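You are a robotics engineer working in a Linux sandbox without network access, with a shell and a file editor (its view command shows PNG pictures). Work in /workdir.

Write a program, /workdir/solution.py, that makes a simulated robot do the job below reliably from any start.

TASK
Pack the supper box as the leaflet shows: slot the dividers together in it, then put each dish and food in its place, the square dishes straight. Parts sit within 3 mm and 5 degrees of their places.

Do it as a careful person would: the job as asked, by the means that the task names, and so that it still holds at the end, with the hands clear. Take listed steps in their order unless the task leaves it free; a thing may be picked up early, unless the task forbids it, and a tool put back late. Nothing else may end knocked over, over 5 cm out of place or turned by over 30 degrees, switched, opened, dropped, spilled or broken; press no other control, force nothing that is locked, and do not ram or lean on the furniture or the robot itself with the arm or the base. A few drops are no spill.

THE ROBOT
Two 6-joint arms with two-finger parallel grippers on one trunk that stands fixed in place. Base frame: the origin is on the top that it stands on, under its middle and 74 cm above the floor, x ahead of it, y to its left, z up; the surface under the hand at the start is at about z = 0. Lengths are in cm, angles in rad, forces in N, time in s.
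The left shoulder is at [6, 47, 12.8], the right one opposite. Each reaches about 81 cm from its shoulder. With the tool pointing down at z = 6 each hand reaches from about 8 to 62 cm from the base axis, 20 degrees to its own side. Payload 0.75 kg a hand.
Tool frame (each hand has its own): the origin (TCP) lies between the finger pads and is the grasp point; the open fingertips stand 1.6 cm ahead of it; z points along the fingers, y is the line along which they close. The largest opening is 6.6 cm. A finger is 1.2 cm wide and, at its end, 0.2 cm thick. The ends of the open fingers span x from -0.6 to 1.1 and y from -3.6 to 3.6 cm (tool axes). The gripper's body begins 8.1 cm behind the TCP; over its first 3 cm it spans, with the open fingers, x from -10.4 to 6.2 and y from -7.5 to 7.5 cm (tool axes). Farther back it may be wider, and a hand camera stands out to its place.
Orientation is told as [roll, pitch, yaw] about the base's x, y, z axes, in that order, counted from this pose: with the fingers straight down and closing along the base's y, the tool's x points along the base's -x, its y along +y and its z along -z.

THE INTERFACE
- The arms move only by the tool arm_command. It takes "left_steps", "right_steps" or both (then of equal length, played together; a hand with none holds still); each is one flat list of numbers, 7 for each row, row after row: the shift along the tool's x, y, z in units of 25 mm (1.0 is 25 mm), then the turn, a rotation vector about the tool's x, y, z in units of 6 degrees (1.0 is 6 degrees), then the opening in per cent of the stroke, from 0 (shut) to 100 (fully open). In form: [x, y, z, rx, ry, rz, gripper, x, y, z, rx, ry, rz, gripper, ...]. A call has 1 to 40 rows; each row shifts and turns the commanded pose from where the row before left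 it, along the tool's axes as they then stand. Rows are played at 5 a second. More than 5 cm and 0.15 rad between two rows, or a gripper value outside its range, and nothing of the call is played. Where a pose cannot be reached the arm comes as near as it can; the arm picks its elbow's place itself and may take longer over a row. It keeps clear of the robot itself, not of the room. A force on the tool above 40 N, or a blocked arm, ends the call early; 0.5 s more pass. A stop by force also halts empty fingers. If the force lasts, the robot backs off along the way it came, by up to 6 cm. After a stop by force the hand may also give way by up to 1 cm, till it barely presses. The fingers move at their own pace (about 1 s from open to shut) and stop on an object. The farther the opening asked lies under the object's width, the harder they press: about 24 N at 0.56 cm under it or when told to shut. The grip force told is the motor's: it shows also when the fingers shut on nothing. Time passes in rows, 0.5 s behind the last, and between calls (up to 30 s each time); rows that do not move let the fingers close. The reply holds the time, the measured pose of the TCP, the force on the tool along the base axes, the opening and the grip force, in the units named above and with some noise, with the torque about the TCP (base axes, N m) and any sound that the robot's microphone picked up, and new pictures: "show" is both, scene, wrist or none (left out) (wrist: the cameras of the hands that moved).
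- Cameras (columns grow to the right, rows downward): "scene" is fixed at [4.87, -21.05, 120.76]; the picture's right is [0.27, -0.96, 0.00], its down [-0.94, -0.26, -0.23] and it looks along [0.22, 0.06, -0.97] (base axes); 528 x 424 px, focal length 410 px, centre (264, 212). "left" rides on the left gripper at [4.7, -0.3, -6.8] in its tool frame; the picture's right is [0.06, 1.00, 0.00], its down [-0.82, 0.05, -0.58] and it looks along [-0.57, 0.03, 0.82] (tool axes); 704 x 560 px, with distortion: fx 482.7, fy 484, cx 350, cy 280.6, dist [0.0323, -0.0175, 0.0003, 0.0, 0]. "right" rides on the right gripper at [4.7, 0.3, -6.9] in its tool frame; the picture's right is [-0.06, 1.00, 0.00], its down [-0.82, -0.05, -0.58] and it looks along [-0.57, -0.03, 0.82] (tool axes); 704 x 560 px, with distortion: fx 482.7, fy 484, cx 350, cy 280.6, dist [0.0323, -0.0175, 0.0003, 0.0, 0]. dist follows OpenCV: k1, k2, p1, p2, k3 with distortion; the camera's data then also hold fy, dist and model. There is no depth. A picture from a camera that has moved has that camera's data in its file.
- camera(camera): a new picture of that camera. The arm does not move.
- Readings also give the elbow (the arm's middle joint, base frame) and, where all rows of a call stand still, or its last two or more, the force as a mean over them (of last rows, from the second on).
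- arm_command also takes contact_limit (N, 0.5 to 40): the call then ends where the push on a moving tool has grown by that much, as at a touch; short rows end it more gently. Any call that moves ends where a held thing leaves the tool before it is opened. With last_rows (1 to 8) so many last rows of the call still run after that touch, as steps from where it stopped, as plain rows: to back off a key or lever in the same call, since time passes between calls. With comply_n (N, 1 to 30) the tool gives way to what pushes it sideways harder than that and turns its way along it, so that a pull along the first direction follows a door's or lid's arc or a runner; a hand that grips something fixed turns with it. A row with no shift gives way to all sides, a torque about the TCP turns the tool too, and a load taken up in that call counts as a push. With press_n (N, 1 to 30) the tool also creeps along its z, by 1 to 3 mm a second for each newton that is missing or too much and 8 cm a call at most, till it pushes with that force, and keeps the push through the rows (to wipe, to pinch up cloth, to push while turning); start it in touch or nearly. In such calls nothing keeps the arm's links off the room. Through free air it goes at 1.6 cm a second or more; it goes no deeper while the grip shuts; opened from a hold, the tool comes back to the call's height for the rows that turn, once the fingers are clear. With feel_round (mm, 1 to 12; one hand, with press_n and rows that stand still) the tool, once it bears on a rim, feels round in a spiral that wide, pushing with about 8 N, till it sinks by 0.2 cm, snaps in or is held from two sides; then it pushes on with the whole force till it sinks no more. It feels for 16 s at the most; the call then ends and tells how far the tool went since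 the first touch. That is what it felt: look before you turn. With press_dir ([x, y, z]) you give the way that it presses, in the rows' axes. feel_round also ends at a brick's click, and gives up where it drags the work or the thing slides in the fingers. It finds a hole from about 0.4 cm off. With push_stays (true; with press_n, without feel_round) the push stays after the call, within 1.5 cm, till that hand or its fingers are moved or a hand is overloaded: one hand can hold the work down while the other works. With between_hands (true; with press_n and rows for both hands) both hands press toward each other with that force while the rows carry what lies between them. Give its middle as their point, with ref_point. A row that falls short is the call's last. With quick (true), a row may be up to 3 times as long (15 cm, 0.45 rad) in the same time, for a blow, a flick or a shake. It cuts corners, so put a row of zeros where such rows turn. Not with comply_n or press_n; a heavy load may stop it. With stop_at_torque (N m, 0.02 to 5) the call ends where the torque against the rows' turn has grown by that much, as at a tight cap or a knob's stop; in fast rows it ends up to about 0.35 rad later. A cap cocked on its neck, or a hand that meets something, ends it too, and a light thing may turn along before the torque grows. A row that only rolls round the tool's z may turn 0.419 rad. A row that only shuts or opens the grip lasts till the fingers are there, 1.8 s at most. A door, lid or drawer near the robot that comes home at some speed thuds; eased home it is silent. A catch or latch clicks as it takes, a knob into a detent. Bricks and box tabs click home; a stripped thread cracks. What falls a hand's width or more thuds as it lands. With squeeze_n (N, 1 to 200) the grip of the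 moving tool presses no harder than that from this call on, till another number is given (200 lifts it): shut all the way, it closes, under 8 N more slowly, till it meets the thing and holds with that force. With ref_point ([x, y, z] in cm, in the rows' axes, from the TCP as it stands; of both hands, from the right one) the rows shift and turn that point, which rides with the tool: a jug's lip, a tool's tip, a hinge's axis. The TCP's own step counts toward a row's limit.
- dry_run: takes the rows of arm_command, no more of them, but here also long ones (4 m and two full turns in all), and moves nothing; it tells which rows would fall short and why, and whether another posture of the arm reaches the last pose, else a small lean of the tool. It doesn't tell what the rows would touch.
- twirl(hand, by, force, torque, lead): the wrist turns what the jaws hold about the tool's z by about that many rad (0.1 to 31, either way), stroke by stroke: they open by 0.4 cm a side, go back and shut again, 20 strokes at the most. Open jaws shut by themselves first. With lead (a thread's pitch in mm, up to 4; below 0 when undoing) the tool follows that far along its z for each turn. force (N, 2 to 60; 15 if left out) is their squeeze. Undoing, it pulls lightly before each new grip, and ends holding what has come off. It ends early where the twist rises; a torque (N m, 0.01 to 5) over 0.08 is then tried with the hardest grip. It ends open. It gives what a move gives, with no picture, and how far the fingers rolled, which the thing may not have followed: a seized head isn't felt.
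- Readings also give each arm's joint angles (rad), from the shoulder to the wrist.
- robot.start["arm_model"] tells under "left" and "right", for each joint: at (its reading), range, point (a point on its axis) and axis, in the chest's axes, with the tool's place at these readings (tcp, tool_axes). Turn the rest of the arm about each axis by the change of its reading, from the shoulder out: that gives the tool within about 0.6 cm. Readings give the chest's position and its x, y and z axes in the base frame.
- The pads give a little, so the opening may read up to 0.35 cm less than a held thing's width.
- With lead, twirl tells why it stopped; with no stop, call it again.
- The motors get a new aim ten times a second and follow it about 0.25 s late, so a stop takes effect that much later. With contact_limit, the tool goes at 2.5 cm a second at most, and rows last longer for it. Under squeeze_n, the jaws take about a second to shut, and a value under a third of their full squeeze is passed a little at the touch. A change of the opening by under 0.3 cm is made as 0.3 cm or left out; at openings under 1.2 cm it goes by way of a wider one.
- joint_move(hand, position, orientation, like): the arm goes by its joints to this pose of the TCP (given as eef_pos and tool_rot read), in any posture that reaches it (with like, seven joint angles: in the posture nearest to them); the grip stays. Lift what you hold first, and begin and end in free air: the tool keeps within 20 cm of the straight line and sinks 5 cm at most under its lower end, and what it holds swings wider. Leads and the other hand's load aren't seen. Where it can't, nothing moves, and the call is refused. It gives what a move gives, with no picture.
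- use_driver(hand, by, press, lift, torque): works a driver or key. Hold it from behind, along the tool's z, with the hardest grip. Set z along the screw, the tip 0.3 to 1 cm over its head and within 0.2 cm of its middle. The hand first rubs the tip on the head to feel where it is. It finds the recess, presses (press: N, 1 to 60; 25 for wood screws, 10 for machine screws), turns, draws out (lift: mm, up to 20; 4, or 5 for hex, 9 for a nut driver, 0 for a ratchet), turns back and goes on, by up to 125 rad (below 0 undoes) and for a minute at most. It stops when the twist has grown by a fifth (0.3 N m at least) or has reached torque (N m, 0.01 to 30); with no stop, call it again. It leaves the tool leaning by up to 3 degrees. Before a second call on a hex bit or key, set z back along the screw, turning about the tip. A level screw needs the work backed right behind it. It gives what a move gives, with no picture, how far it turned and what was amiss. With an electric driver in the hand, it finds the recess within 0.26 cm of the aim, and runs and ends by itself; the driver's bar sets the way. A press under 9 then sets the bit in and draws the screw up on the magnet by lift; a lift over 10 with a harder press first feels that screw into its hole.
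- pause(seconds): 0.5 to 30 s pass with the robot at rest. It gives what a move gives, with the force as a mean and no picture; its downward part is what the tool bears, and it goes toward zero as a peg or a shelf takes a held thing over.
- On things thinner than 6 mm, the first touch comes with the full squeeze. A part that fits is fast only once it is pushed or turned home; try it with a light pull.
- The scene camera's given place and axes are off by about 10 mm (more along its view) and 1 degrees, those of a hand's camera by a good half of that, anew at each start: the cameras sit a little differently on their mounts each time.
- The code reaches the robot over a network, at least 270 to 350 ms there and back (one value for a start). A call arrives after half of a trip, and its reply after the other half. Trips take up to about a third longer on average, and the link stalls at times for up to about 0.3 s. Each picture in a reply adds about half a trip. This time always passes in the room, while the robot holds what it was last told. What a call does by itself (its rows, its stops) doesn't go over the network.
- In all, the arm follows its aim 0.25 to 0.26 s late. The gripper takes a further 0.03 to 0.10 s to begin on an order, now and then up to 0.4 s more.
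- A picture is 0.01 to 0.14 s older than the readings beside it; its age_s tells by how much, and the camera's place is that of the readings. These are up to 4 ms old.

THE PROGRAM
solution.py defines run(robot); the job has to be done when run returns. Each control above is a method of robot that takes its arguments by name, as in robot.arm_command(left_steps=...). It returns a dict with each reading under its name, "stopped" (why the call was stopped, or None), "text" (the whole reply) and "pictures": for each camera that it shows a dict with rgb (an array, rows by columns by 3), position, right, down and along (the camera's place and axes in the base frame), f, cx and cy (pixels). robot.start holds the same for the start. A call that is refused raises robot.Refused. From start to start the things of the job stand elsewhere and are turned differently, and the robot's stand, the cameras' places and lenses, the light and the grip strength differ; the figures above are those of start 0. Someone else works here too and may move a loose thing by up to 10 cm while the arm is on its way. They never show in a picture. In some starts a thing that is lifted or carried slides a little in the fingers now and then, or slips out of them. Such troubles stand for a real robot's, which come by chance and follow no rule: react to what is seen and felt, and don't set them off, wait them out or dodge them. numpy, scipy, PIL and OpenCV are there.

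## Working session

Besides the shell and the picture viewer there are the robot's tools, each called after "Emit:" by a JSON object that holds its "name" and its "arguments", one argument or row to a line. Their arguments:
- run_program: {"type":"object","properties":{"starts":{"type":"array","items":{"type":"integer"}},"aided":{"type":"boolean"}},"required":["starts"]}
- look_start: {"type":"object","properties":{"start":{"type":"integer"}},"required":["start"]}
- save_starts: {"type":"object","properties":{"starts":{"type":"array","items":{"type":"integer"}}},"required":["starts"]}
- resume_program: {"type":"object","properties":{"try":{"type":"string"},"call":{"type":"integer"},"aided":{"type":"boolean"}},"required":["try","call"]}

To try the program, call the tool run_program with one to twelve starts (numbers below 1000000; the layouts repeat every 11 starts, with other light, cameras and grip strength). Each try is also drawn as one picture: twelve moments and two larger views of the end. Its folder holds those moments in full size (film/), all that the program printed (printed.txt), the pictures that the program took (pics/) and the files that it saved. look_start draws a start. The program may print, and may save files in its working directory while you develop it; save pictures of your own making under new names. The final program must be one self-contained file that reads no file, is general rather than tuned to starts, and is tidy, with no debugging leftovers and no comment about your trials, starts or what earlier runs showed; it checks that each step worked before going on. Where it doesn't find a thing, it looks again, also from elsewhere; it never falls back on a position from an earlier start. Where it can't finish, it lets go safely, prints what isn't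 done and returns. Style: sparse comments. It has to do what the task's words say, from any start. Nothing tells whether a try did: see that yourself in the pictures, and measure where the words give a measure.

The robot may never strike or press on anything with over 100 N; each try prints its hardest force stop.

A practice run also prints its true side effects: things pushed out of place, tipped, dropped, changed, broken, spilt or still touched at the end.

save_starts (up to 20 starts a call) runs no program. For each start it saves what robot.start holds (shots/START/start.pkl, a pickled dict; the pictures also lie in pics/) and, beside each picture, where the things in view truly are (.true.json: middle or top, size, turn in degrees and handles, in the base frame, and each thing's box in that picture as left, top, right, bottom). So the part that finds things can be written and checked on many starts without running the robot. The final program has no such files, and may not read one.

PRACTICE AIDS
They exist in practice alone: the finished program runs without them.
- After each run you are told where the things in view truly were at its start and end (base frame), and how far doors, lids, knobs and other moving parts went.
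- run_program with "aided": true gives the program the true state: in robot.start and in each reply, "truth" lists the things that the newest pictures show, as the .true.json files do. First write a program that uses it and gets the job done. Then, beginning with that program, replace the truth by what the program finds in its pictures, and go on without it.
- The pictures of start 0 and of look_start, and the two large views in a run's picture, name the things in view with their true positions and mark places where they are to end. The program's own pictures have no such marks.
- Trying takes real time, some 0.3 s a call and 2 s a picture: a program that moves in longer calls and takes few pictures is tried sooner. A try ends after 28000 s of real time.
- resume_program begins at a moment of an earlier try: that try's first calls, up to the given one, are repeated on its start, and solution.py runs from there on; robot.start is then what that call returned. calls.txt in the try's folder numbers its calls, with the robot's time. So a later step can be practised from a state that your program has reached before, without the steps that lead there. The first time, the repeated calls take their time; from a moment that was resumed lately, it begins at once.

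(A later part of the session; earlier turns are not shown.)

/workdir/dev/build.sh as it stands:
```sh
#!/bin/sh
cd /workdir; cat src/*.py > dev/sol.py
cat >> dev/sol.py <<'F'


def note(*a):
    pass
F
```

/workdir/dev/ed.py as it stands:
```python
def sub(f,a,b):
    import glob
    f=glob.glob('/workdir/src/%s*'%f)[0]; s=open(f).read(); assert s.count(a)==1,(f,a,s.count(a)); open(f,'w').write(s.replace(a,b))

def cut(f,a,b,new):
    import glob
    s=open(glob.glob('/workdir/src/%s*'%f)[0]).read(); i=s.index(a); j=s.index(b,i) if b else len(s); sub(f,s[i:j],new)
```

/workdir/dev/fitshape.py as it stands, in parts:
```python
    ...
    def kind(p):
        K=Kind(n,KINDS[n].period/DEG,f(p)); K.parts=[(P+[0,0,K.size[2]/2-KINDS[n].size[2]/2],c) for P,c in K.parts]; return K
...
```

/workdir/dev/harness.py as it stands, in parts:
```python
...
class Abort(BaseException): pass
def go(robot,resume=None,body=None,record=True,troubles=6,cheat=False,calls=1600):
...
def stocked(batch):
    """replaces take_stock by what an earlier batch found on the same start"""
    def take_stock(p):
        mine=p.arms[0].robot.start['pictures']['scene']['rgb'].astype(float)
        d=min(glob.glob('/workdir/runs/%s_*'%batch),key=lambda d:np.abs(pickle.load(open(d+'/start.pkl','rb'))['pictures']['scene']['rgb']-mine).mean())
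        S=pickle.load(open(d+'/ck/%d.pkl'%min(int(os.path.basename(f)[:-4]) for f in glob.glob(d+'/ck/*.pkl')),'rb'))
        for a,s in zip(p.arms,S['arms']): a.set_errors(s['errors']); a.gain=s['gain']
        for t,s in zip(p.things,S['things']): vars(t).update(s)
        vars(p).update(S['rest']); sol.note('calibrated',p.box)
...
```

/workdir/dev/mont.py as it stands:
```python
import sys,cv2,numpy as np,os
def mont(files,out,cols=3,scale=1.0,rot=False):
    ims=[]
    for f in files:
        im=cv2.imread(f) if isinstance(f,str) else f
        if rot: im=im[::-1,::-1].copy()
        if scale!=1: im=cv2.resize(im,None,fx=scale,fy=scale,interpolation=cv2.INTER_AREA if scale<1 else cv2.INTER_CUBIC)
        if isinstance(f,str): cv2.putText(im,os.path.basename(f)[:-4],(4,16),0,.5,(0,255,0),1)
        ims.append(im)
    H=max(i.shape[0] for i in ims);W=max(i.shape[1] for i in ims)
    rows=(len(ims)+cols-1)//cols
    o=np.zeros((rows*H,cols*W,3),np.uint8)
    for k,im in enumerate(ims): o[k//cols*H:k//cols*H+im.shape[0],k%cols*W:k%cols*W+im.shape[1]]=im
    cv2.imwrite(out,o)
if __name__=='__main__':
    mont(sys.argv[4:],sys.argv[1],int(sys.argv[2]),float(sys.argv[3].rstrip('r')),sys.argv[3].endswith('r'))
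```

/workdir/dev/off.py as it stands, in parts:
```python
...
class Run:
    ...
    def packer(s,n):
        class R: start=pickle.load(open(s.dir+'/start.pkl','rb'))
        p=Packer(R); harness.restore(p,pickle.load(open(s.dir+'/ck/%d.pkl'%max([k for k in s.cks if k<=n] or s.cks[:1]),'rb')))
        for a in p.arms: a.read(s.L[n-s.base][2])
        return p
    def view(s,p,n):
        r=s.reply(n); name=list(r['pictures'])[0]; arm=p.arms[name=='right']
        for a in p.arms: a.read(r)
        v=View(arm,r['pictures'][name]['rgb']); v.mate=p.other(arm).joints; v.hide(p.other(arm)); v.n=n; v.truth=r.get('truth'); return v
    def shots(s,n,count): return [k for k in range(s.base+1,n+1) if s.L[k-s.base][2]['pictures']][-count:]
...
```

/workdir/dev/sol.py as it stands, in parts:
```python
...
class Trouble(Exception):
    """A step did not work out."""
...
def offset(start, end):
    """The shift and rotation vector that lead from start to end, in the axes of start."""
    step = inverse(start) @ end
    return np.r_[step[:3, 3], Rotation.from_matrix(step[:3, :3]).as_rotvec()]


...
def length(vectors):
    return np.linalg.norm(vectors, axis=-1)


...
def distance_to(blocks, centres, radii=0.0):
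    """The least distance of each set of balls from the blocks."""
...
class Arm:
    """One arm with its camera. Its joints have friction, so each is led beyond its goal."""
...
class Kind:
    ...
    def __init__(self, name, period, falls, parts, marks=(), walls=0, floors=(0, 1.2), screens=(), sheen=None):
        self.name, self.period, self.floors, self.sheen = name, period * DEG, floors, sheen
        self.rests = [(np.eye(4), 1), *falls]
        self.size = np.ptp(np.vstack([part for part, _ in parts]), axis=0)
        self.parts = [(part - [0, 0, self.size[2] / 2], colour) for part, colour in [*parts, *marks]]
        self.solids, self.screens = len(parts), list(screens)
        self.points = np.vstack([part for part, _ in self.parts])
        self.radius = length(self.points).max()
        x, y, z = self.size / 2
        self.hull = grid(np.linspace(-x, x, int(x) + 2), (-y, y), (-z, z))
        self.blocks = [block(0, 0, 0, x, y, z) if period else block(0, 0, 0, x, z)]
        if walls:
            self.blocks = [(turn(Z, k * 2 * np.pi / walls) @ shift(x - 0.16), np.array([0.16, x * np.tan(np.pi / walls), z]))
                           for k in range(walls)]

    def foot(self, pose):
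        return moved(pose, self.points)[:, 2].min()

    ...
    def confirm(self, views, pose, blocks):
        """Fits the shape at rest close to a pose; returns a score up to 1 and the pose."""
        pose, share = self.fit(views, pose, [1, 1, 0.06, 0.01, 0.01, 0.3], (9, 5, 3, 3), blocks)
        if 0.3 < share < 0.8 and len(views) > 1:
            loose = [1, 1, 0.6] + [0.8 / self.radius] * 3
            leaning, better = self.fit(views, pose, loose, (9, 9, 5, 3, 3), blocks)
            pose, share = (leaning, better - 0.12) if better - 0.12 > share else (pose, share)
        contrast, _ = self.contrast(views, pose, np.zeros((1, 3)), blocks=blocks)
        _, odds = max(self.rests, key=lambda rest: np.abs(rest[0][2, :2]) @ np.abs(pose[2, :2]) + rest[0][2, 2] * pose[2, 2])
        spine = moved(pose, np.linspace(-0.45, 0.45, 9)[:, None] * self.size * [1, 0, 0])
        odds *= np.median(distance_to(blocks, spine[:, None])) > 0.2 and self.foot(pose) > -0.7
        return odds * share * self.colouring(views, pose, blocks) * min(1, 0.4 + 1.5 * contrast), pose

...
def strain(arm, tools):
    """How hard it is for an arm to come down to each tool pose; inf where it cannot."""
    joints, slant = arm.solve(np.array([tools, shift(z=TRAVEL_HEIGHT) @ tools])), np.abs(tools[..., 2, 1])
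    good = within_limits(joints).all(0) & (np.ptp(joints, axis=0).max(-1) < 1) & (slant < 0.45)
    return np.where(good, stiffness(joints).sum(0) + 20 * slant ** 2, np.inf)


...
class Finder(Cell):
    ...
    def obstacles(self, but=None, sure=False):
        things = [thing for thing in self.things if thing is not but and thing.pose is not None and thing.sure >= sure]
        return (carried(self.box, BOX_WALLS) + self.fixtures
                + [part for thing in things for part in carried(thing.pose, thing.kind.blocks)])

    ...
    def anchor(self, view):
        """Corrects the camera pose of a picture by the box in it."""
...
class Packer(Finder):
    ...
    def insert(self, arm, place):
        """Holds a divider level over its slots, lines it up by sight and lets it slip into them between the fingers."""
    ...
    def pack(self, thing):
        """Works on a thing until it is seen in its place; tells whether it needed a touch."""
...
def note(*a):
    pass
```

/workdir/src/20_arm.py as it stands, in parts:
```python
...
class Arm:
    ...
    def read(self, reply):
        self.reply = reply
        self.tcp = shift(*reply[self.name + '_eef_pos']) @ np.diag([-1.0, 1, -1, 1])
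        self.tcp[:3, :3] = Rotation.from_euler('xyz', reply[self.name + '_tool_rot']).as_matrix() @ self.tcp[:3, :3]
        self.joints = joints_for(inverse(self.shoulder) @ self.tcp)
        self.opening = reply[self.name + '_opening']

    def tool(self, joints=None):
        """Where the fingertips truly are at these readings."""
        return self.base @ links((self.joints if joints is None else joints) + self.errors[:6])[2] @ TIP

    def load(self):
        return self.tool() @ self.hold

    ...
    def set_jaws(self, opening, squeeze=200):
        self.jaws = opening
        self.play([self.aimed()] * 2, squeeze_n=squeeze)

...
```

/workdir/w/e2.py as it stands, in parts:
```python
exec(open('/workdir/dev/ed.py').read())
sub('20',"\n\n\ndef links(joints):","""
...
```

View /workdir/w/a.jpg

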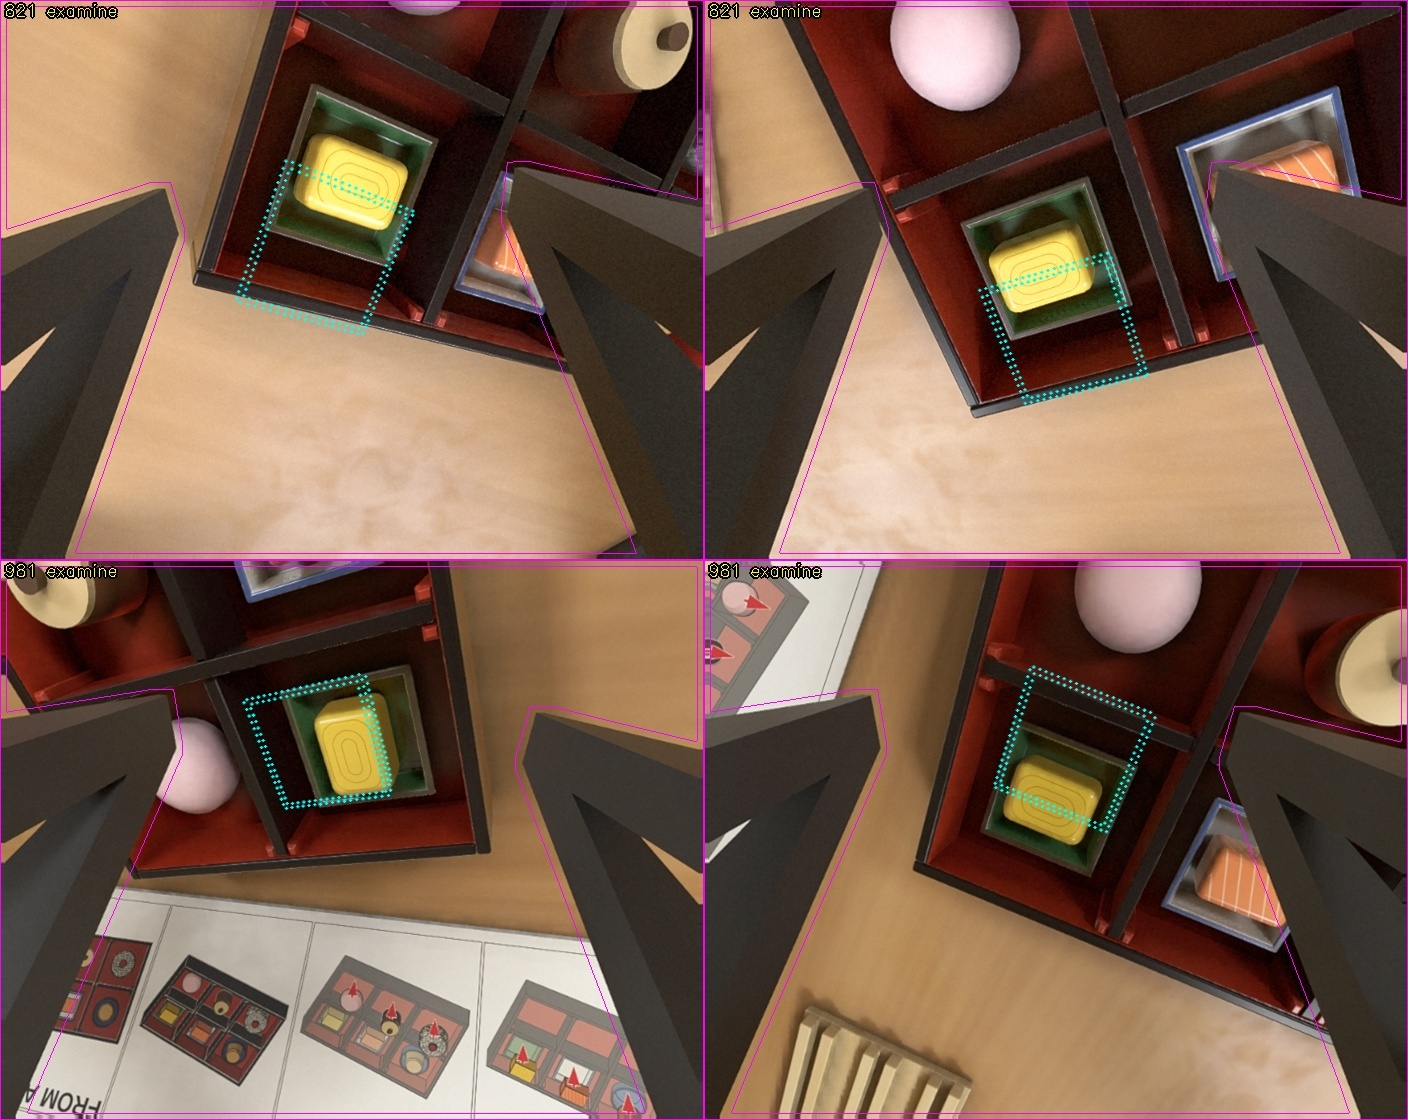

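```bash
cd /workdir; cat > w/e3.py <<'E'
exec(open('/workdir/dev/ed.py').read())
sub('50',"odds *= np.median(distance_to(blocks, spine[:, None])) > 0.2 and self.foot(pose) > -0.7","odds *= (self.hollow or np.median(distance_to(blocks, spine[:, None])) > 0.2) and self.foot(pose) > -0.7")
sub('50',"self.solids, self.screens = len(parts), list(screens)","self.solids, self.screens, self.hollow = len(parts), list(screens), walls > 0")
E
cat > w/t7.py <<'E'
exec(open('/workdir/dev/off.py').read())
for name,n in (('039_start60',821),('039_start63',712),('039_start64',981)):
    R=Run(name); p=R.packer(n-1); V=[R.view(p,k) for k in R.shots(n,2)]; t=p.things[3]
    for v in V: p.anchor(v)
    s,pose=t.kind.confirm(V,t.pose,p.obstacles(t,True)); print(name,'%.2f'%s,offset(t.pose,pose))
E
python3 w/t7.py; python3 w/e3.py; sh dev/build.sh; python3 w/t7.py
cat > w/t8.py <<'E'
exec(open('/workdir/dev/off.py').read())
for d in sorted(glob.glob('runs/0[2-4]*')):
    if not os.path.exists(d+'/log.txt'): continue
    T=open(d+'/log.txt').read().split('\n')
    for i,l in enumerate(T):
        if 'was stopped' in l and 'out of reach' not in l:
            prev=[x for x in T[:i] if x.split()[3] not in('swing','anchor','settle','step','trim','press')][-1:]
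            print(d[5:],l[:150],'<<',prev[0][:60] if prev else '')
E
python3 w/t8.py | awk '{$3="";$4="";print}' | cut -c1-220 | head -50
```

```text
039_start60 0.00 [-0.01  0.01  0.01 -0.    0.   -0.  ]
039_start63 0.00 [-0.06  0.03  0.02  0.01 -0.   -0.  ]
039_start64 0.00 [-0.02  0.03  0.02 -0.   -0.01 -0.  ]
039_start60 0.81 [-0.01  0.01  0.01 -0.    0.   -0.  ]
039_start63 0.65 [-0.06  0.03  0.02  0.01 -0.   -0.  ]
039_start64 0.64 [-0.02  0.03  0.02 -0.   -0.01 -0.  ]
022_start24 235   PRINT Packing the short divider: the left arm was stopped (stopped in row 6 (left hand): the force on the tool passed its limit at 40 N << 234 t597 r790 meeting 6.85 1.29 [23.06 7.25 20.72] 6.93
022_start24 238   PRINT Packing the short divider: the left arm was stopped (stopped in row 4 (left hand): the force on the tool passed its limit at 40 N << 237 t603 r800 meeting 6.82 1.29 [18.36 0.31 15.14] 10.09
022_start24 242   PRINT Giving up: the left arm was stopped (stopped in row 9 (left hand): the arm was blocked; the commanded pose is now the measured one << 240 t609 r813 PRINT Packing the short divider: the left arm
022_start25 244   PRINT Packing the short divider: the right arm was stopped (stopped in row 3 (right hand): the force on the tool passed its limit at 43 << 226 t564 r713 seat 3.20 0.37 right 0.00
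022_start27 169   PRINT Packing the long divider: the left arm was stopped (stopped in row 6 (left hand): the arm was blocked; the commanded pose is now t << 167 t460 r620 meeting 2.68 2.06 [19.58 2.48 22.28] 2.29
022_start27 171   PRINT Packing the long divider: the left arm was stopped (stopped in row 6 (left hand): the arm was blocked; the commanded pose is now t << 170 t472 r637 meeting 2.68 2.06 [21.05 4.56 23.69] 7.77
022_start27 174   PRINT Packing the long divider: the left arm was stopped (stopped in row 4 (left hand): the force on the tool passed its limit at 40 N ( << 173 t478 r651 meeting 2.66 2.06 [25.64 0.13 17.24] 2.85
022_start27 177   PRINT Packing the long divider: the left arm was stopped (stopped in row 4 (left hand): the force on the tool passed its limit at 40 N ( << 176 t484 r660 meeting 2.66 2.06 [19.76 2.38 15.06] 5.17
022_start27 180   PRINT Packing the long divider: the left arm was stopped (stopped in row 3 (left hand): the arm was blocked; the commanded pose is now t << 179 t492 r673 meeting 2.67 2.06 [26.61 -0.17 17.35] 0.72
022_start27 182   PRINT Giving up: the left arm was stopped (stopped in row 14 (left hand): the arm was blocked; the commanded pose is now the measured on << 180 t494 r676 PRINT Packing the long divider: the left arm w
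022_start29 306   PRINT Packing the short divider: the right arm was stopped (stopped in row 3 (right hand): the force on the tool passed its limit at 40 << 284 t684 r864 seat -3.20 0.12 right 0.00
022_start32 413   PRINT Packing the short divider: the left arm was stopped (stopped in row 6 (left hand): the arm was blocked; the commanded pose is now << 411 t957 r1306 meeting 2.15 3.22 [27.55 5.03 15.15] 6.61
022_start32 416   PRINT Packing the short divider: the left arm was stopped (stopped in row 4 (left hand): the force on the tool passed its limit at 40 N << 415 t966 r1318 meeting 2.15 3.22 [18.17 0.98 17.03] 4.18
022_start32 419   PRINT Packing the short divider: the left arm was stopped (stopped in row 4 (left hand): the force on the tool passed its limit at 40 N << 418 t972 r1327 meeting 2.15 3.22 [22.35 8.4 14.09] 2.47
025_start35 225   PRINT Packing the short divider: the left arm was stopped (stopped in row 11 (left hand): the held thing left the tool; the commanded po << 224 t568 r693 gripped 0.54 0.60 [-0.01 0.03 0.1 0.01 -0. 0.
029_start49 683   PRINT Packing the blue bowl: the right arm was stopped (stopped in row 4 (right hand): the held thing left the tool; the commanded pos << 682 t1501 r1229 vantage [0. 0.] 16 16
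035_start44 191   PRINT Packing the short divider: the left arm was stopped (stopped in row 11 (left hand): the held thing left the tool; the commanded po << 190 t490 r199 gripped 0.52 0.60 [-0.01 0.11 0.01 -0. -0. -0.
037_start44 209   PRINT Lifting the hand: the left arm was stopped (stopped in row 4 (left hand): the held thing left the tool; the commanded pose is now t << 208 t526 r19 PRINT Packing the short divider: the short divi
039_start56 443   PRINT Lifting the hand: the left arm was stopped (stopped in row 3 (left hand): the arm was blocked; the commanded pose is now the mea << 441 t1115 r1233 PRINT Packing the long divider: the left arm
039_start56 445   PRINT Lifting the hand: the left arm was stopped (stopped in row 11 (left hand): the arm was blocked; the commanded pose is now the me << 443 t1118 r1236 PRINT Packing the long divider: the left arm
039_start56 447   PRINT Lifting the hand: the left arm was stopped (stopped in row 12 (left hand): the arm was blocked; the commanded pose is now the me << 445 t1123 r1242 PRINT Packing the long divider: the left arm
039_start56 449   PRINT Lifting the hand: the left arm was stopped (stopped in row 14 (left hand): the arm was blocked; the commanded pose is now the me << 447 t1128 r1249 PRINT Packing the long divider: the left arm
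039_start57 935   PRINT Packing the short divider: the left arm was stopped (stopped in row 6 (left hand): the arm was blocked; the commanded pose is no << 934 t2444 r2645 deliver short divider left 2.54 0.12
039_start57 1067   PRINT Packing the short divider: the left arm was stopped (stopped in row 7 (left hand): the arm was blocked; the commanded pose is n << 1066 t2762 r3042 ends [[-8.75 0.48 0.15] [ 9.04 -0.05 -0.12]
039_start58 300   PRINT Packing the long divider: the left arm was stopped (stopped in row 12 (right hand): the force on the tool passed its limit at 40 N << 288 t746 r900 over 0.38 right 0.00 <34.51 -26.16 4.40 y-108.
039_start60 565   PRINT Packing the blue bowl: the right arm was stopped (stopped in row 9 (right hand): the held thing left the tool; the commanded pos << 564 t1400 r1433 gripped 5.47 5.30 [-0. -0.01 0.04 0.01 0.01
039_start60 757   PRINT Packing the soy pot: the right arm was stopped (stopped in row 8 (right hand): the held thing left the tool; the commanded pose << 756 t1846 r1768 gripped 3.71 3.75 [ 0.03 -0.08 0.14 0. 0. 0.
039_start61 483   PRINT Packing the long divider: the left arm was stopped (stopped in row 18 (left hand): the held thing left the tool; the commanded p << 482 t1276 r1388 hover 0 [[ 0.07 -0.04 0.02] [ 0.07 -0.07 0.0
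039_start62 1076   PRINT Packing the long divider: the left arm was stopped (stopped in row 6 (left hand): the held thing left the tool; the commanded p << 1070 t2776 r2882 watch long divider 0.61 False <28.69 -14.50
039_start63 627   PRINT Packing the bean sweet: the right arm was stopped (stopped in row 21 (right hand): the held thing left the tool; the commanded p << 626 t1575 r1610 vantage [0. 0.] 16 16
046_start61 16   PRINT Packing the long divider: the left arm was stopped (stopped in row 11 (left hand): the held thing left the tool; the commanded pose i << 15 t36 r22 deliver long divider left 0.14 6.55
046_start65 118   PRINT Packing the short divider: the left arm was stopped (stopped in row 11 (left hand): the held thing left the tool; the commanded po << 117 t268 r198 gripped 0.49 0.60 [ 0.08 0.06 -0.04 0. 0. 0. ]
```

```bash
cd /workdir; cat >> dev/harness.py <<'E'
def dropper(robot,which,call,part,after=None):
    """dev only: lets the thing fall in the call-th long move after it was gripped"""
    follow=Arm.follow; count=[0]
    def hooked(arm,path,pace=3.5,learn=0.0):
        p=sol.note.p
        if count[0]>=0 and arm.held is p.things[which] and length((arm.tool(path[-1])-arm.tool())[:3,3])>4:
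            count[0]+=1
            if count[0]>call:
                count[0]=-1; P=np.vstack([arm.joints,*path]); s=np.r_[0,np.cumsum(length(np.diff(P,axis=0)))]; t=part*s[-1]
                follow(arm,[*P[1:][s[1:]<t],np.array([np.interp(t,s,c) for c in P.T])],pace); sol.note('DROP',arm.load())
                jaws=arm.jaws; arm.set_jaws(min(arm.width+2,6.6)); arm.jaws=jaws; raise Trouble('dropped')
        follow(arm,path,pace,learn)
    Arm.follow=hooked
E
cat > solution.py <<'E'
import sys; sys.path.insert(0,'/workdir/dev'); import harness, numpy as np
def run(robot):
    rng=np.random.default_rng(int(robot.start['pictures']['scene']['rgb'].sum())+1); which=int(rng.integers(2))
    def body(p):
        p.take_stock()
        for t in p.things[:which+1]: p.pack(t)
    harness.dropper(robot,which,int(rng.random()<.7),rng.uniform(.3,1))
    harness.stocked('039'); harness.go(robot,body=body,troubles=4,calls=480)
E
python3 - <<'E'
exec(open('/workdir/dev/ed.py').read())
sub('70',"(slant < 0.45)","(slant < 0.75)")
E
sh dev/build.sh
```

```text
(no output)
```

Emit:
{"name": "run_program", "arguments": {
  "starts": [55,56,57,58,59,60,61,62,63,64,65],
  "aided": true
}}

```text
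start 55: the program ran to its end; ended at 502 s after 224 calls; force stops 0; side effects: none; picture: runs/049_start55/film.png
truly, at the start (base frame, cm): lacquer supper box middle [37.7, -15.2, 2.2], turned -67.0 degrees; long divider middle [43.3, 18.2, 2.4], turned -99.0 degrees; short divider middle [34.5, 19.6, 2.4], turned -99.0 degrees; short divider middle [38.9, 18.9, 2.4], turned -99.0 degrees; little blue bowl middle [11.2, 3.5, 1.3], turned -157.0 degrees; square white dish middle [3.3, 16.6, 0.9], turned 41.0 degrees; square green dish middle [17.5, 17.6, 0.9], turned -172.0 degrees; simmered radish round middle [49.9, -35.9, 1.6], turned -104.0 degrees; grilled salmon piece middle [47.9, -42.1, 1.2], turned 10.0 degrees; rolled omelette slice middle [29.3, -63.6, 1.2], turned 1.0 degrees; moulded rice cake middle [20.5, -58.0, 1.9], turned 84.0 degrees; lidded soy pot middle [35.1, -45.0, 3.7], turned 158.0 degrees; pink bean sweet middle [42.5, -61.2, 1.6], turned -164.0 degrees; divider rack middle [38.9, 18.9, 0.8], turned -99.0 degrees; food board middle [32.4, -46.0, 0.6], turned -90.0 degrees; leaflet middle [65.6, -13.1, 13.3], turned -90.0 degrees
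truly, at the end (base frame, cm): lacquer supper box middle [37.6, -15.1, 2.2], turned -67.0 degrees; long divider middle [37.6, -15.1, 2.4], turned -67.0 degrees; short divider middle [34.5, 19.6, 2.4], turned -99.0 degrees; short divider middle [38.7, 19.0, 2.4], turned -99.0 degrees; little blue bowl middle [11.2, 3.5, 1.3], turned -157.0 degrees; square white dish middle [3.3, 16.6, 0.9], turned 41.0 degrees; square green dish middle [17.5, 17.6, 0.9], turned -172.0 degrees; simmered radish round middle [49.9, -35.9, 1.6], turned -104.0 degrees; grilled salmon piece middle [47.9, -42.1, 1.2], turned 10.0 degrees; rolled omelette slice middle [29.3, -63.6, 1.2], turned 1.0 degrees; moulded rice cake middle [20.5, -58.0, 1.9], turned 84.0 degrees; lidded soy pot middle [35.1, -45.0, 3.7], turned 158.0 degrees; pink bean sweet middle [42.5, -61.2, 1.6], turned -164.0 degrees; leaflet middle [65.6, -13.1, 13.3], turned -90.0 degrees; food board middle [32.4, -46.0, 0.6], turned -90.0 degrees; divider rack middle [38.9, 18.9, 0.8], turned -99.0 degrees
Packing the long divider: dropped.

start 56: the program ran to its end; ended at 548 s after 232 calls; force stops 0; side effects: none; picture: runs/049_start56/film.png
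truly, at the start (base frame, cm): lacquer supper box middle [41.9, 1.3, 2.2], turned 91.0 degrees; long divider middle [49.5, 31.8, 2.4], turned -110.0 degrees; short divider middle [41.0, 34.9, 2.4], turned -110.0 degrees; short divider middle [45.3, 33.3, 2.4], turned -110.0 degrees; little blue bowl middle [24.4, 20.2, 1.3], turned 7.0 degrees; square white dish middle [11.6, 18.5, 0.9], turned 17.0 degrees; square green dish middle [19.0, 37.7, 0.9], turned -124.0 degrees; simmered radish round middle [41.7, -46.1, 1.6], turned 33.0 degrees; grilled salmon piece middle [26.3, -26.1, 1.2], turned 135.0 degrees; rolled omelette slice middle [49.4, -29.5, 1.2], turned -7.0 degrees; moulded rice cake middle [25.2, -42.6, 1.9], turned -141.0 degrees; lidded soy pot middle [33.3, -21.4, 3.7], turned 54.0 degrees; pink bean sweet middle [24.8, -34.1, 1.6], turned 8.0 degrees; divider rack middle [45.3, 33.3, 0.8], turned -110.0 degrees; food board middle [37.4, -31.0, 0.6], turned -90.0 degrees; leaflet middle [67.0, 5.3, 13.3], turned -91.0 degrees
truly, at the end (base frame, cm): lacquer supper box middle [41.9, 1.3, 2.2], turned 91.0 degrees; long divider middle [41.9, 1.3, 2.4], turned -89.0 degrees; short divider middle [41.1, 34.8, 2.4], turned -110.0 degrees; short divider middle [40.3, 2.5, 4.5], turned 37.0 degrees; little blue bowl middle [24.4, 20.2, 1.3], turned 7.0 degrees; square white dish middle [11.6, 18.5, 0.9], turned 17.0 degrees; square green dish middle [19.0, 37.7, 0.9], turned -124.0 degrees; simmered radish round middle [41.7, -46.1, 1.6], turned 33.0 degrees; grilled salmon piece middle [26.3, -26.1, 1.2], turned 135.0 degrees; rolled omelette slice middle [49.4, -29.5, 1.2], turned -7.0 degrees; moulded rice cake middle [25.2, -42.6, 1.9],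 turned -141.0 degrees; lidded soy pot middle [33.3, -21.4, 3.7], turned 54.0 degrees; pink bean sweet middle [24.8, -34.1, 1.6], turned 8.0 degrees; food board middle [37.4, -31.0, 0.6], turned -90.0 degrees; divider rack middle [45.3, 33.3, 0.8], turned -110.0 degrees; leaflet middle [67.0, 5.3, 13.3], turned -91.0 degrees
Packing the short divider: dropped.
Packing the short divider: the short divider is out of reach.
Packing the short divider: the short divider was not gripped well.
Packing the short divider: the short divider is out of reach.
Packing the short divider: the short divider was not gripped well.

start 57: the program ran to its end; ended at 491 s after 216 calls; force stops 0; side effects: none; picture: runs/049_start57/film.png
truly, at the start (base frame, cm): lacquer supper box middle [26.3, -14.7, 2.2], turned 177.0 degrees; long divider middle [47.5, 14.8, 2.4], turned -109.0 degrees; short divider middle [39.0, 17.7, 2.4], turned -109.0 degrees; short divider middle [43.3, 16.2, 2.4], turned -109.0 degrees; little blue bowl middle [12.7, 27.1, 1.3], turned -144.0 degrees; square white dish middle [28.1, 7.2, 0.9], turned 108.0 degrees; square green dish middle [12.4, 6.3, 0.9], turned 88.0 degrees; simmered radish round middle [20.9, -49.3, 1.6], turned -160.0 degrees; grilled salmon piece middle [49.4, -37.3, 1.2], turned 175.0 degrees; rolled omelette slice middle [45.2, -27.6, 1.2], turned -174.0 degrees; moulded rice cake middle [44.9, -55.5, 1.9], turned -159.0 degrees; lidded soy pot middle [25.7, -60.6, 1.9], turned 0.0 degrees; pink bean sweet middle [15.8, -36.0, 1.6], turned -152.0 degrees; food board middle [33.2, -44.8, 0.6], turned -91.0 degrees; divider rack middle [43.3, 16.2, 0.8], turned -109.0 degrees; leaflet middle [65.2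, -13.3, 13.3], turned -93.0 degrees
truly, at the end (base frame, cm): lacquer supper box middle [26.3, -14.6, 2.2], turned 176.0 degrees; long divider middle [26.3, -14.6, 2.4], turned 176.0 degrees; short divider middle [39.0, 17.7, 2.4], turned -109.0 degrees; short divider middle [21.7, -14.3, 2.4], turned -93.0 degrees; little blue bowl middle [12.7, 27.1, 1.3], turned -144.0 degrees; square white dish middle [28.1, 7.2, 0.9], turned 108.0 degrees; square green dish middle [12.4, 6.3, 0.9], turned 88.0 degrees; simmered radish round middle [20.9, -49.3, 1.6], turned -160.0 degrees; rolled omelette slice middle [45.2, -27.6, 1.2], turned -174.0 degrees; lidded soy pot middle [25.7, -60.6, 1.9], turned 0.0 degrees; pink bean sweet middle [15.8, -36.0, 1.6], turned -152.0 degrees; food board middle [33.2, -44.8, 0.6], turned -91.0 degrees; leaflet middle [65.2, -13.3, 13.3], turned -93.0 degrees; divider rack middle [43.2, 16.3, 0.8], turned -109.0 degrees
Packing the short divider: dropped.

start 58: the program ran to its end; ended at 566 s after 251 calls; force stops 0; side effects: none; picture: runs/049_start58/film.png
truly, at the start (base frame, cm): lacquer supper box middle [26.9, -14.2, 2.2], turned 161.0 degrees; long divider middle [52.1, 16.0, 2.4], turned -96.0 degrees; short divider middle [43.2, 17.0, 2.4], turned -96.0 degrees; short divider middle [47.6, 16.5, 2.4], turned -96.0 degrees; little blue bowl middle [50.7, -5.7, 1.3], turned -124.0 degrees; square white dish middle [14.9, 10.7, 0.9], turned 180.0 degrees; square green dish middle [21.4, 32.7, 0.9], turned -134.0 degrees; simmered radish round middle [58.8, -54.8, 1.7], turned -72.0 degrees; grilled salmon piece middle [36.2, -46.2, 2.4], turned -37.0 degrees; rolled omelette slice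 middle [47.4, -63.1, 1.2], turned 33.0 degrees; moulded rice cake middle [24.6, -35.6, 1.9], turned 7.0 degrees; lidded soy pot middle [52.6, -33.9, 1.9], turned -73.0 degrees; pink bean sweet middle [48.5, -50.8, 2.8], turned 169.0 degrees; pickled plums jar middle [73.9, 44.0, 4.3], turned -78.0 degrees; food board middle [43.5, -49.1, 0.6], turned -71.0 degrees; rice seasoning jar middle [72.7, 35.0, 4.8], turned -96.0 degrees
truly, at the end (base frame, cm): lacquer supper box middle [26.8, -14.1, 2.2], turned 161.0 degrees; long divider middle [26.8, -14.1, 2.4], turned -19.0 degrees; short divider middle [43.3, 17.0, 2.4], turned -96.0 degrees; short divider middle [47.8, 16.5, 2.4], turned -96.0 degrees; little blue bowl middle [50.7, -5.7, 1.3], turned -124.0 degrees; square white dish middle [14.9, 10.7, 0.9], turned 180.0 degrees; square green dish middle [21.4, 32.7, 0.9], turned -134.0 degrees; simmered radish round middle [58.8, -54.8, 1.7], turned -72.0 degrees; grilled salmon piece middle [36.2, -46.2, 2.4], turned -37.0 degrees; rolled omelette slice middle [47.4, -63.1, 1.2], turned 33.0 degrees; moulded rice cake middle [24.6, -35.6, 1.9], turned 7.0 degrees; lidded soy pot middle [52.6, -33.9, 1.9], turned -73.0 degrees; pink bean sweet middle [48.5, -50.8, 2.8], turned 169.0 degrees; leaflet middle [69.0, -4.5, 13.3], turned -95.0 degrees; divider rack middle [47.8, 16.5, 0.8], turned -96.0 degrees; food board middle [43.5, -49.1, 0.6], turned -71.0 degrees
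Packing the long divider: dropped.

start 59: the program ran to its end; ended at 394 s after 157 calls; force stops 0; side effects: none; picture: runs/049_start59/film.png
truly, at the start (base frame, cm): lacquer supper box middle [27.1, -10.3, 2.2], turned 160.0 degrees; long divider middle [47.2, 20.6, 2.4], turned -92.0 degrees; short divider middle [38.2, 21.0, 2.4], turned -92.0 degrees; short divider middle [42.7, 20.8, 2.4], turned -92.0 degrees; little blue bowl middle [25.8, 11.0, 1.3], turned 110.0 degrees; square green dish middle [14.3, 31.2, 0.9], turned 169.0 degrees; simmered radish round middle [16.0, -37.5, 1.6], turned -15.0 degrees; grilled salmon piece middle [36.8, -41.4, 2.4], turned -146.0 degrees; rolled omelette slice middle [35.3, -58.1, 1.2], turned -173.0 degrees; moulded rice cake middle [42.7, -50.0, 2.6], turned -168.0 degrees; lidded soy pot middle [44.9, -36.1, 2.5], turned 78.0 degrees; pink bean sweet middle [18.4, -29.4, 1.6], turned 50.0 degrees; food board middle [32.4, -41.0, 0.6], turned -90.0 degrees; divider rack middle [42.7, 20.8, 0.8], turned -92.0 degrees; leaflet middle [60.7, -11.7, 13.3], turned -86.0 degrees
truly, at the end (base frame, cm): lacquer supper box middle [27.0, -10.3, 2.2], turned 160.0 degrees; long divider middle [27.0, -10.3, 2.4], turned -20.0 degrees; short divider middle [38.4, 21.0, 2.4], turned -92.0 degrees; short divider middle [44.9, 9.2, 1.4], turned -101.0 degrees; little blue bowl middle [25.8, 11.0, 1.3], turned 110.0 degrees; square white dish middle [31.2, 27.2, 0.9], turned 177.0 degrees; simmered radish round middle [16.0, -37.5, 1.6], turned -15.0 degrees; grilled salmon piece middle [36.8, -41.4, 2.4], turned -146.0 degrees; rolled omelette slice middle [35.3, -58.1, 1.2], turned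 -173.0 degrees; moulded rice cake middle [42.7, -50.0, 2.6], turned -168.0 degrees; lidded soy pot middle [44.9, -36.1, 2.5], turned 78.0 degrees; pink bean sweet middle [18.4, -29.4, 1.6], turned 50.0 degrees; divider rack middle [42.9, 20.8, 0.8], turned -92.0 degrees; food board middle [32.4, -41.0, 0.6], turned -90.0 degrees; rice vinegar bottle middle [68.9, -60.0, 10.0], turned -99.0 degrees
Packing the short divider: dropped.
Packing the short divider: the short divider was not gripped well.
Packing the short divider: the short divider is out of reach.
Packing the short divider: the short divider is out of reach.
Packing the short divider: the short divider is out of reach.

start 60: the program ran to its end; ended at 160 s after 64 calls; force stops 0; side effects: none; picture: runs/049_start60/film.png
truly, at the start (base frame, cm): lacquer supper box middle [30.0, -14.3, 2.2], turned -84.0 degrees; long divider middle [37.5, 15.8, 2.4], turned -107.0 degrees; short divider middle [28.9, 18.4, 2.4], turned -107.0 degrees; short divider middle [33.2, 17.1, 2.4], turned -107.0 degrees; little blue bowl middle [8.8, 6.1, 1.3], turned -67.0 degrees; square white dish middle [55.8, 8.6, 0.9], turned 78.0 degrees; square green dish middle [16.2, 19.7, 0.9], turned 14.0 degrees; simmered radish round middle [29.7, -62.3, 1.6], turned -46.0 degrees; grilled salmon piece middle [46.3, -20.6, 1.2], turned -51.0 degrees; rolled omelette slice middle [18.2, -33.1, 1.2], turned 30.0 degrees; moulded rice cake middle [45.9, -27.7, 1.9], turned 77.0 degrees; lidded soy pot middle [45.3, -36.4, 2.5], turned 134.0 degrees; pink bean sweet middle [18.7, -41.4, 1.6], turned -163.0 degrees; divider rack middle [33.2, 17.1, 0.8], turned -107.0 degrees; food board middle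 [32.4, -46.0, 0.6], turned -90.0 degrees; leaflet middle [63.4, -20.8, 13.3], turned -95.0 degrees
truly, at the end (base frame, cm): lacquer supper box middle [30.0, -14.3, 2.2], turned -84.0 degrees; long divider middle [36.0, 16.2, 1.7], turned -107.0 degrees; short divider middle [29.0, 18.4, 2.4], turned -107.0 degrees; short divider middle [33.3, 17.1, 2.4], turned -107.0 degrees; little blue bowl middle [8.8, 6.1, 1.3], turned -67.0 degrees; square white dish middle [55.8, 8.6, 0.9], turned 78.0 degrees; square green dish middle [16.2, 19.7, 0.9], turned 14.0 degrees; simmered radish round middle [29.7, -62.3, 1.6], turned -46.0 degrees; grilled salmon piece middle [46.3, -20.6, 1.2], turned -51.0 degrees; rolled omelette slice middle [18.2, -33.1, 1.2], turned 30.0 degrees; moulded rice cake middle [45.9, -27.7, 1.9], turned 77.0 degrees; lidded soy pot middle [45.3, -36.4, 2.5], turned 134.0 degrees; pink bean sweet middle [18.7, -41.4, 1.6], turned -163.0 degrees; divider rack middle [33.3, 17.1, 0.8], turned -107.0 degrees; food board middle [32.4, -46.0, 0.6], turned -90.0 degrees; rice seasoning jar middle [67.7, 35.0, 4.8], turned -96.0 degrees
Packing the long divider: dropped.
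Packing the long divider: the long divider was not where it had been.
Packing the long divider: the long divider was not where it had been.
Packing the long divider: the long divider was not where it had been.
Packing the long divider: the long divider was not where it had been.

start 61: the program ran to its end; ended at 541 s after 236 calls; force stops 0; side effects: none; picture: runs/049_start61/film.png
truly, at the start (base frame, cm): lacquer supper box middle [35.4, -6.4, 2.2], turned -82.0 degrees; long divider middle [52.1, 21.4, 2.4], turned -80.0 degrees; short divider middle [43.3, 19.9, 2.4], turned -80.0 degrees; short divider middle [47.7, 20.6, 2.4], turned -80.0 degrees; little blue bowl middle [44.4, 36.0, 1.3], turned 21.0 degrees; square white dish middle [19.6, 14.8, 0.9], turned -82.0 degrees; square green dish middle [19.6, 33.4, 0.9], turned 29.0 degrees; simmered radish round middle [40.1, -56.7, 1.6], turned 143.0 degrees; grilled salmon piece middle [55.6, -14.4, 1.2], turned -62.0 degrees; rolled omelette slice middle [42.9, -30.6, 2.4], turned 16.0 degrees; moulded rice cake middle [21.5, -28.3, 1.9], turned 13.0 degrees; lidded soy pot middle [24.8, -51.3, 2.5], turned 36.0 degrees; pink bean sweet middle [50.0, -28.9, 1.6], turned 44.0 degrees; divider rack middle [47.7, 20.6, 0.8], turned -80.0 degrees; food board middle [37.4, -41.0, 0.6], turned -90.0 degrees; leaflet middle [70.2, -14.3, 13.3], turned -89.0 degrees
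truly, at the end (base frame, cm): lacquer supper box middle [35.4, -6.3, 2.2], turned -82.0 degrees; long divider middle [35.3, -6.3, 2.4], turned -82.0 degrees; short divider middle [43.5, 19.9, 2.4], turned -80.0 degrees; short divider middle [27.2, -0.4, 4.6], turned -74.0 degrees; little blue bowl middle [44.4, 36.0, 1.3], turned 21.0 degrees; square white dish middle [19.6, 14.8, 0.9], turned -82.0 degrees; square green dish middle [19.6, 33.4, 0.9], turned 29.0 degrees; simmered radish round middle [40.1, -56.7, 1.6], turned 143.0 degrees; grilled salmon piece middle [55.6, -14.4, 1.2], turned -62.0 degrees; rolled omelette slice middle [42.9, -30.6, 2.4], turned 16.0 degrees; moulded rice cake middle [21.5, -28.3, 1.9], turned 13.0 degrees; lidded soy pot middle [24.8, -51.3, 2.5], turned 36.0 degrees; pink bean sweet middle [50.0, -28.9, 1.6], turned 44.0 degrees; divider rack middle [47.9, 20.7, 0.8], turned -79.0 degrees; food board middle [37.4, -41.0, 0.6], turned -90.0 degrees; leaflet middle [70.2, -14.3, 13.3], turned -89.0 degrees
Packing the short divider: dropped.
Packing the short divider: the short divider was not gripped well.
Packing the short divider: the short divider was not gripped well.
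Packing the short divider: the short divider was not gripped well.
Packing the short divider: the short divider was not gripped well.

start 62: the program ran to its end; ended at 355 s after 148 calls; force stops 0; side effects: none; picture: runs/049_start62/film.png
truly, at the start (base frame, cm): lacquer supper box middle [27.9, -10.2, 2.2], turned 74.0 degrees; long divider middle [50.3, 25.3, 2.4], turned -87.0 degrees; short divider middle [41.3, 24.8, 2.4], turned -87.0 degrees; short divider middle [45.8, 25.0, 2.4], turned -87.0 degrees; little blue bowl middle [50.1, -12.8, 1.3], turned -24.0 degrees; square white dish middle [67.9, 17.5, 0.9], turned 19.0 degrees; square green dish middle [14.1, 22.5, 0.9], turned 81.0 degrees; simmered radish round middle [26.1, -32.9, 1.6], turned -70.0 degrees; grilled salmon piece middle [54.5, -28.5, 1.2], turned 172.0 degrees; rolled omelette slice middle [33.8, -52.1, 2.4], turned 4.0 degrees; moulded rice cake middle [25.0, -51.9, 1.9], turned 127.0 degrees; lidded soy pot middle [51.4, -45.7, 2.5], turned -42.0 degrees; pink bean sweet middle [49.1, -36.5, 1.6], turned 12.0 degrees; food board middle [37.4, -41.0, 0.6], turned -90.0 degrees; divider rack middle [45.8, 25.0, 0.8], turned -87.0 degrees; leaflet middle [68.1, -11.1, 13.3], turned -89.0 degrees
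truly, at the end (base frame, cm): lacquer supper box middle [27.9, -10.2, 2.2], turned 74.0 degrees; long divider middle [27.8, -10.2, 2.4], turned 74.0 degrees; short divider middle [41.6, 24.8, 2.4], turned -87.0 degrees; short divider middle [46.1, 25.0, 2.4], turned -87.0 degrees; little blue bowl middle [50.1, -12.8, 1.3], turned -24.0 degrees; square white dish middle [67.9, 17.5, 0.9], turned 19.0 degrees; square green dish middle [14.1, 22.5, 0.9], turned 81.0 degrees; simmered radish round middle [26.1, -32.9, 1.6], turned -70.0 degrees; rolled omelette slice middle [33.8, -52.1, 2.4], turned 4.0 degrees; moulded rice cake middle [25.0, -51.9, 1.9], turned 127.0 degrees; lidded soy pot middle [51.4, -45.7, 2.5], turned -42.0 degrees; pink bean sweet middle [49.1, -36.5, 1.6], turned 12.0 degrees; food board middle [37.4, -41.0, 0.6], turned -90.0 degrees; divider rack middle [46.1, 25.0, 0.8], turned -87.0 degrees; leaflet middle [68.1, -11.1, 13.3], turned -89.0 degrees
Packing the long divider: dropped.
Packing the long divider: the long divider is out of reach.

start 63: the program ran to its end; ended at 256 s after 119 calls; force stops 0; side effects: none; picture: runs/049_start63/film.png
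truly, at the start (base frame, cm): lacquer supper box middle [23.1, 7.2, 2.2], turned -7.0 degrees; long divider middle [51.1, 29.6, 2.4], turned -89.0 degrees; short divider middle [42.1, 29.5, 2.4], turned -89.0 degrees; short divider middle [46.6, 29.6, 2.4], turned -89.0 degrees; little blue bowl middle [30.1, 25.1, 1.3], turned 2.0 degrees; square white dish middle [15.8, 30.5, 0.9], turned -146.0 degrees; square green dish middle [23.5, 40.2, 0.9], turned -71.0 degrees; grilled salmon piece middle [49.0, -6.1, 1.2], turned -166.0 degrees; rolled omelette slice middle [20.4, -15.7, 1.2], turned -51.0 degrees; moulded rice cake middle [39.8, -17.9, 3.1], turned 25.0 degrees; lidded soy pot middle [38.7, -28.6, 3.7], turned 100.0 degrees; pink bean sweet middle [20.0, -36.3, 1.6], turned -29.0 degrees; food board middle [32.4, -26.0, 0.6], turned -90.0 degrees; divider rack middle [46.6, 29.6, 0.8], turned -89.0 degrees; leaflet middle [66.0, 7.0, 13.3], turned -90.0 degrees
truly, at the end (base frame, cm): lacquer supper box middle [23.1, 7.2, 2.2], turned -7.0 degrees; long divider middle [23.0, 7.1, 2.4], turned -7.0 degrees; short divider middle [42.2, 29.5, 2.4], turned -89.0 degrees; short divider middle [46.7, 29.6, 2.4], turned -89.0 degrees; little blue bowl middle [30.1, 25.1, 1.3], turned 2.0 degrees; square green dish middle [23.5, 40.2, 0.9], turned -71.0 degrees; simmered radish round middle [45.3, -29.5, 1.6], turned 108.0 degrees; grilled salmon piece middle [49.0, -6.1, 1.2], turned -166.0 degrees; rolled omelette slice middle [20.4, -15.7, 1.2], turned -51.0 degrees; moulded rice cake middle [39.8, -17.9, 3.1], turned 25.0 degrees; lidded soy pot middle [38.7, -28.6, 3.7], turned 100.0 degrees; pink bean sweet middle [20.0, -36.3, 1.6], turned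 -29.0 degrees; food board middle [32.4, -26.0, 0.6], turned -90.0 degrees; rice vinegar bottle middle [68.9, -45.0, 10.0], turned -99.0 degrees; pickled shallots jar middle [67.7, -55.0, 4.5], turned -86.0 degrees
Packing the long divider: dropped.

start 64: the program ran to its end; ended at 342 s after 135 calls; force stops 0; side effects: none; picture: runs/049_start64/film.png
truly, at the start (base frame, cm): lacquer supper box middle [38.1, 1.9, 2.2], turned -177.0 degrees; long divider middle [53.2, 34.9, 2.4], turned -86.0 degrees; short divider middle [44.3, 34.4, 2.4], turned -86.0 degrees; short divider middle [48.7, 34.6, 2.4], turned -86.0 degrees; little blue bowl middle [28.6, 18.2, 1.3], turned -42.0 degrees; square white dish middle [22.9, 30.3, 0.9], turned -29.0 degrees; square green dish middle [25.0, 46.6, 0.9], turned -127.0 degrees; simmered radish round middle [23.9, -37.1, 1.6], turned -108.0 degrees; grilled salmon piece middle [49.9, -16.1, 1.2], turned -88.0 degrees; rolled omelette slice middle [33.9, -19.6, 2.1], turned 43.0 degrees; moulded rice cake middle [42.9, -25.1, 3.1], turned 123.0 degrees; lidded soy pot middle [52.4, -29.3, 2.5], turned -108.0 degrees; pink bean sweet middle [31.3, -45.0, 2.8], turned -31.0 degrees; divider rack middle [48.7, 34.6, 0.8], turned -86.0 degrees; food board middle [37.4, -33.1, 0.6], turned -91.0 degrees; leaflet middle [68.2, 0.2, 13.3], turned -94.0 degrees
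truly, at the end (base frame, cm): lacquer supper box middle [38.1, 1.9, 2.2], turned -177.0 degrees; long divider middle [38.1, 1.9, 2.4], turned -177.0 degrees; short divider middle [44.3, 34.4, 2.4], turned -87.0 degrees; short divider middle [49.0, 34.7, 2.4], turned -87.0 degrees; little blue bowl middle [28.6, 18.2, 1.3], turned -42.0 degrees; square white dish middle [22.9, 30.3, 0.9], turned -29.0 degrees; square green dish middle [25.0, 46.6, 0.9], turned -127.0 degrees; simmered radish round middle [23.9, -37.1, 1.6], turned -108.0 degrees; grilled salmon piece middle [49.9, -16.1, 1.2], turned -88.0 degrees; rolled omelette slice middle [33.9, -19.6, 2.1], turned 43.0 degrees; moulded rice cake middle [42.9, -25.1, 3.1], turned 123.0 degrees; lidded soy pot middle [52.4, -29.3, 2.5], turned -108.0 degrees; pink bean sweet middle [31.3, -45.0, 2.8], turned -31.0 degrees; food board middle [37.4, -33.1, 0.6], turned -91.0 degrees; leaflet middle [68.2, 0.2, 13.3], turned -94.0 degrees; divider rack middle [49.0, 34.7, 0.8], turned -87.0 degrees
Packing the long divider: dropped.

start 65: the program ran to its end; ended at 631 s after 287 calls; force stops 0; side effects: none; picture: runs/049_start65/film.png
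truly, at the start (base frame, cm): lacquer supper box middle [31.5, -14.6, 2.2], turned -32.0 degrees; long divider middle [43.3, 16.6, 2.4], turned -105.0 degrees; short divider middle [34.6, 18.9, 2.4], turned -105.0 degrees; short divider middle [38.9, 17.8, 2.4], turned -105.0 degrees; little blue bowl middle [20.8, 6.9, 1.3], turned 92.0 degrees; square white dish middle [14.1, 25.8, 0.9], turned 133.0 degrees; square green dish middle [61.6, 13.2, 0.9], turned 110.0 degrees; simmered radish round middle [53.8, -39.3, 1.6], turned 3.0 degrees; grilled salmon piece middle [53.1, -19.1, 1.2], turned 175.0 degrees; rolled omelette slice middle [24.3, -34.1, 1.2], turned 177.0 degrees; moulded rice cake middle [29.8, -49.8, 3.1], turned -72.0 degrees; lidded soy pot middle [37.6, -45.6, 3.7], turned -126.0 degrees; pink bean sweet middle [23.8, -41.0, 1.6], turned -24.0 degrees; food board middle [38.0, -47.0, 0.6], turned -90.0 degrees; divider rack middle [38.9, 17.8, 0.8], turned -105.0 degrees; leaflet middle [67.9, -17.6, 13.3], turned -87.0 degrees
truly, at the end (base frame, cm): lacquer supper box middle [31.5, -14.5, 2.2], turned -32.0 degrees; long divider middle [31.5, -14.5, 2.4], turned -32.0 degrees; short divider middle [34.8, 18.9, 2.4], turned -105.0 degrees; short divider middle [35.3, -16.9, 2.4], turned 58.0 degrees; little blue bowl middle [20.8, 6.9, 1.3], turned 92.0 degrees; square white dish middle [14.1, 25.8, 0.9], turned 133.0 degrees; square green dish middle [61.6, 13.2, 0.9], turned 110.0 degrees; simmered radish round middle [53.8, -39.3, 1.6], turned 3.0 degrees; grilled salmon piece middle [53.1, -19.1, 1.2], turned 175.0 degrees; rolled omelette slice middle [24.3, -34.1, 1.2], turned 177.0 degrees; moulded rice cake middle [29.8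, -49.8, 3.1], turned -72.0 degrees; lidded soy pot middle [37.6, -45.6, 3.7], turned -126.0 degrees; pink bean sweet middle [23.8, -41.0, 1.6], turned -24.0 degrees; food board middle [38.0, -47.0, 0.6], turned -90.0 degrees; leaflet middle [67.9, -17.6, 13.3], turned -87.0 degrees; divider rack middle [39.1, 17.7, 0.8], turned -105.0 degrees
Packing the short divider: dropped.
```

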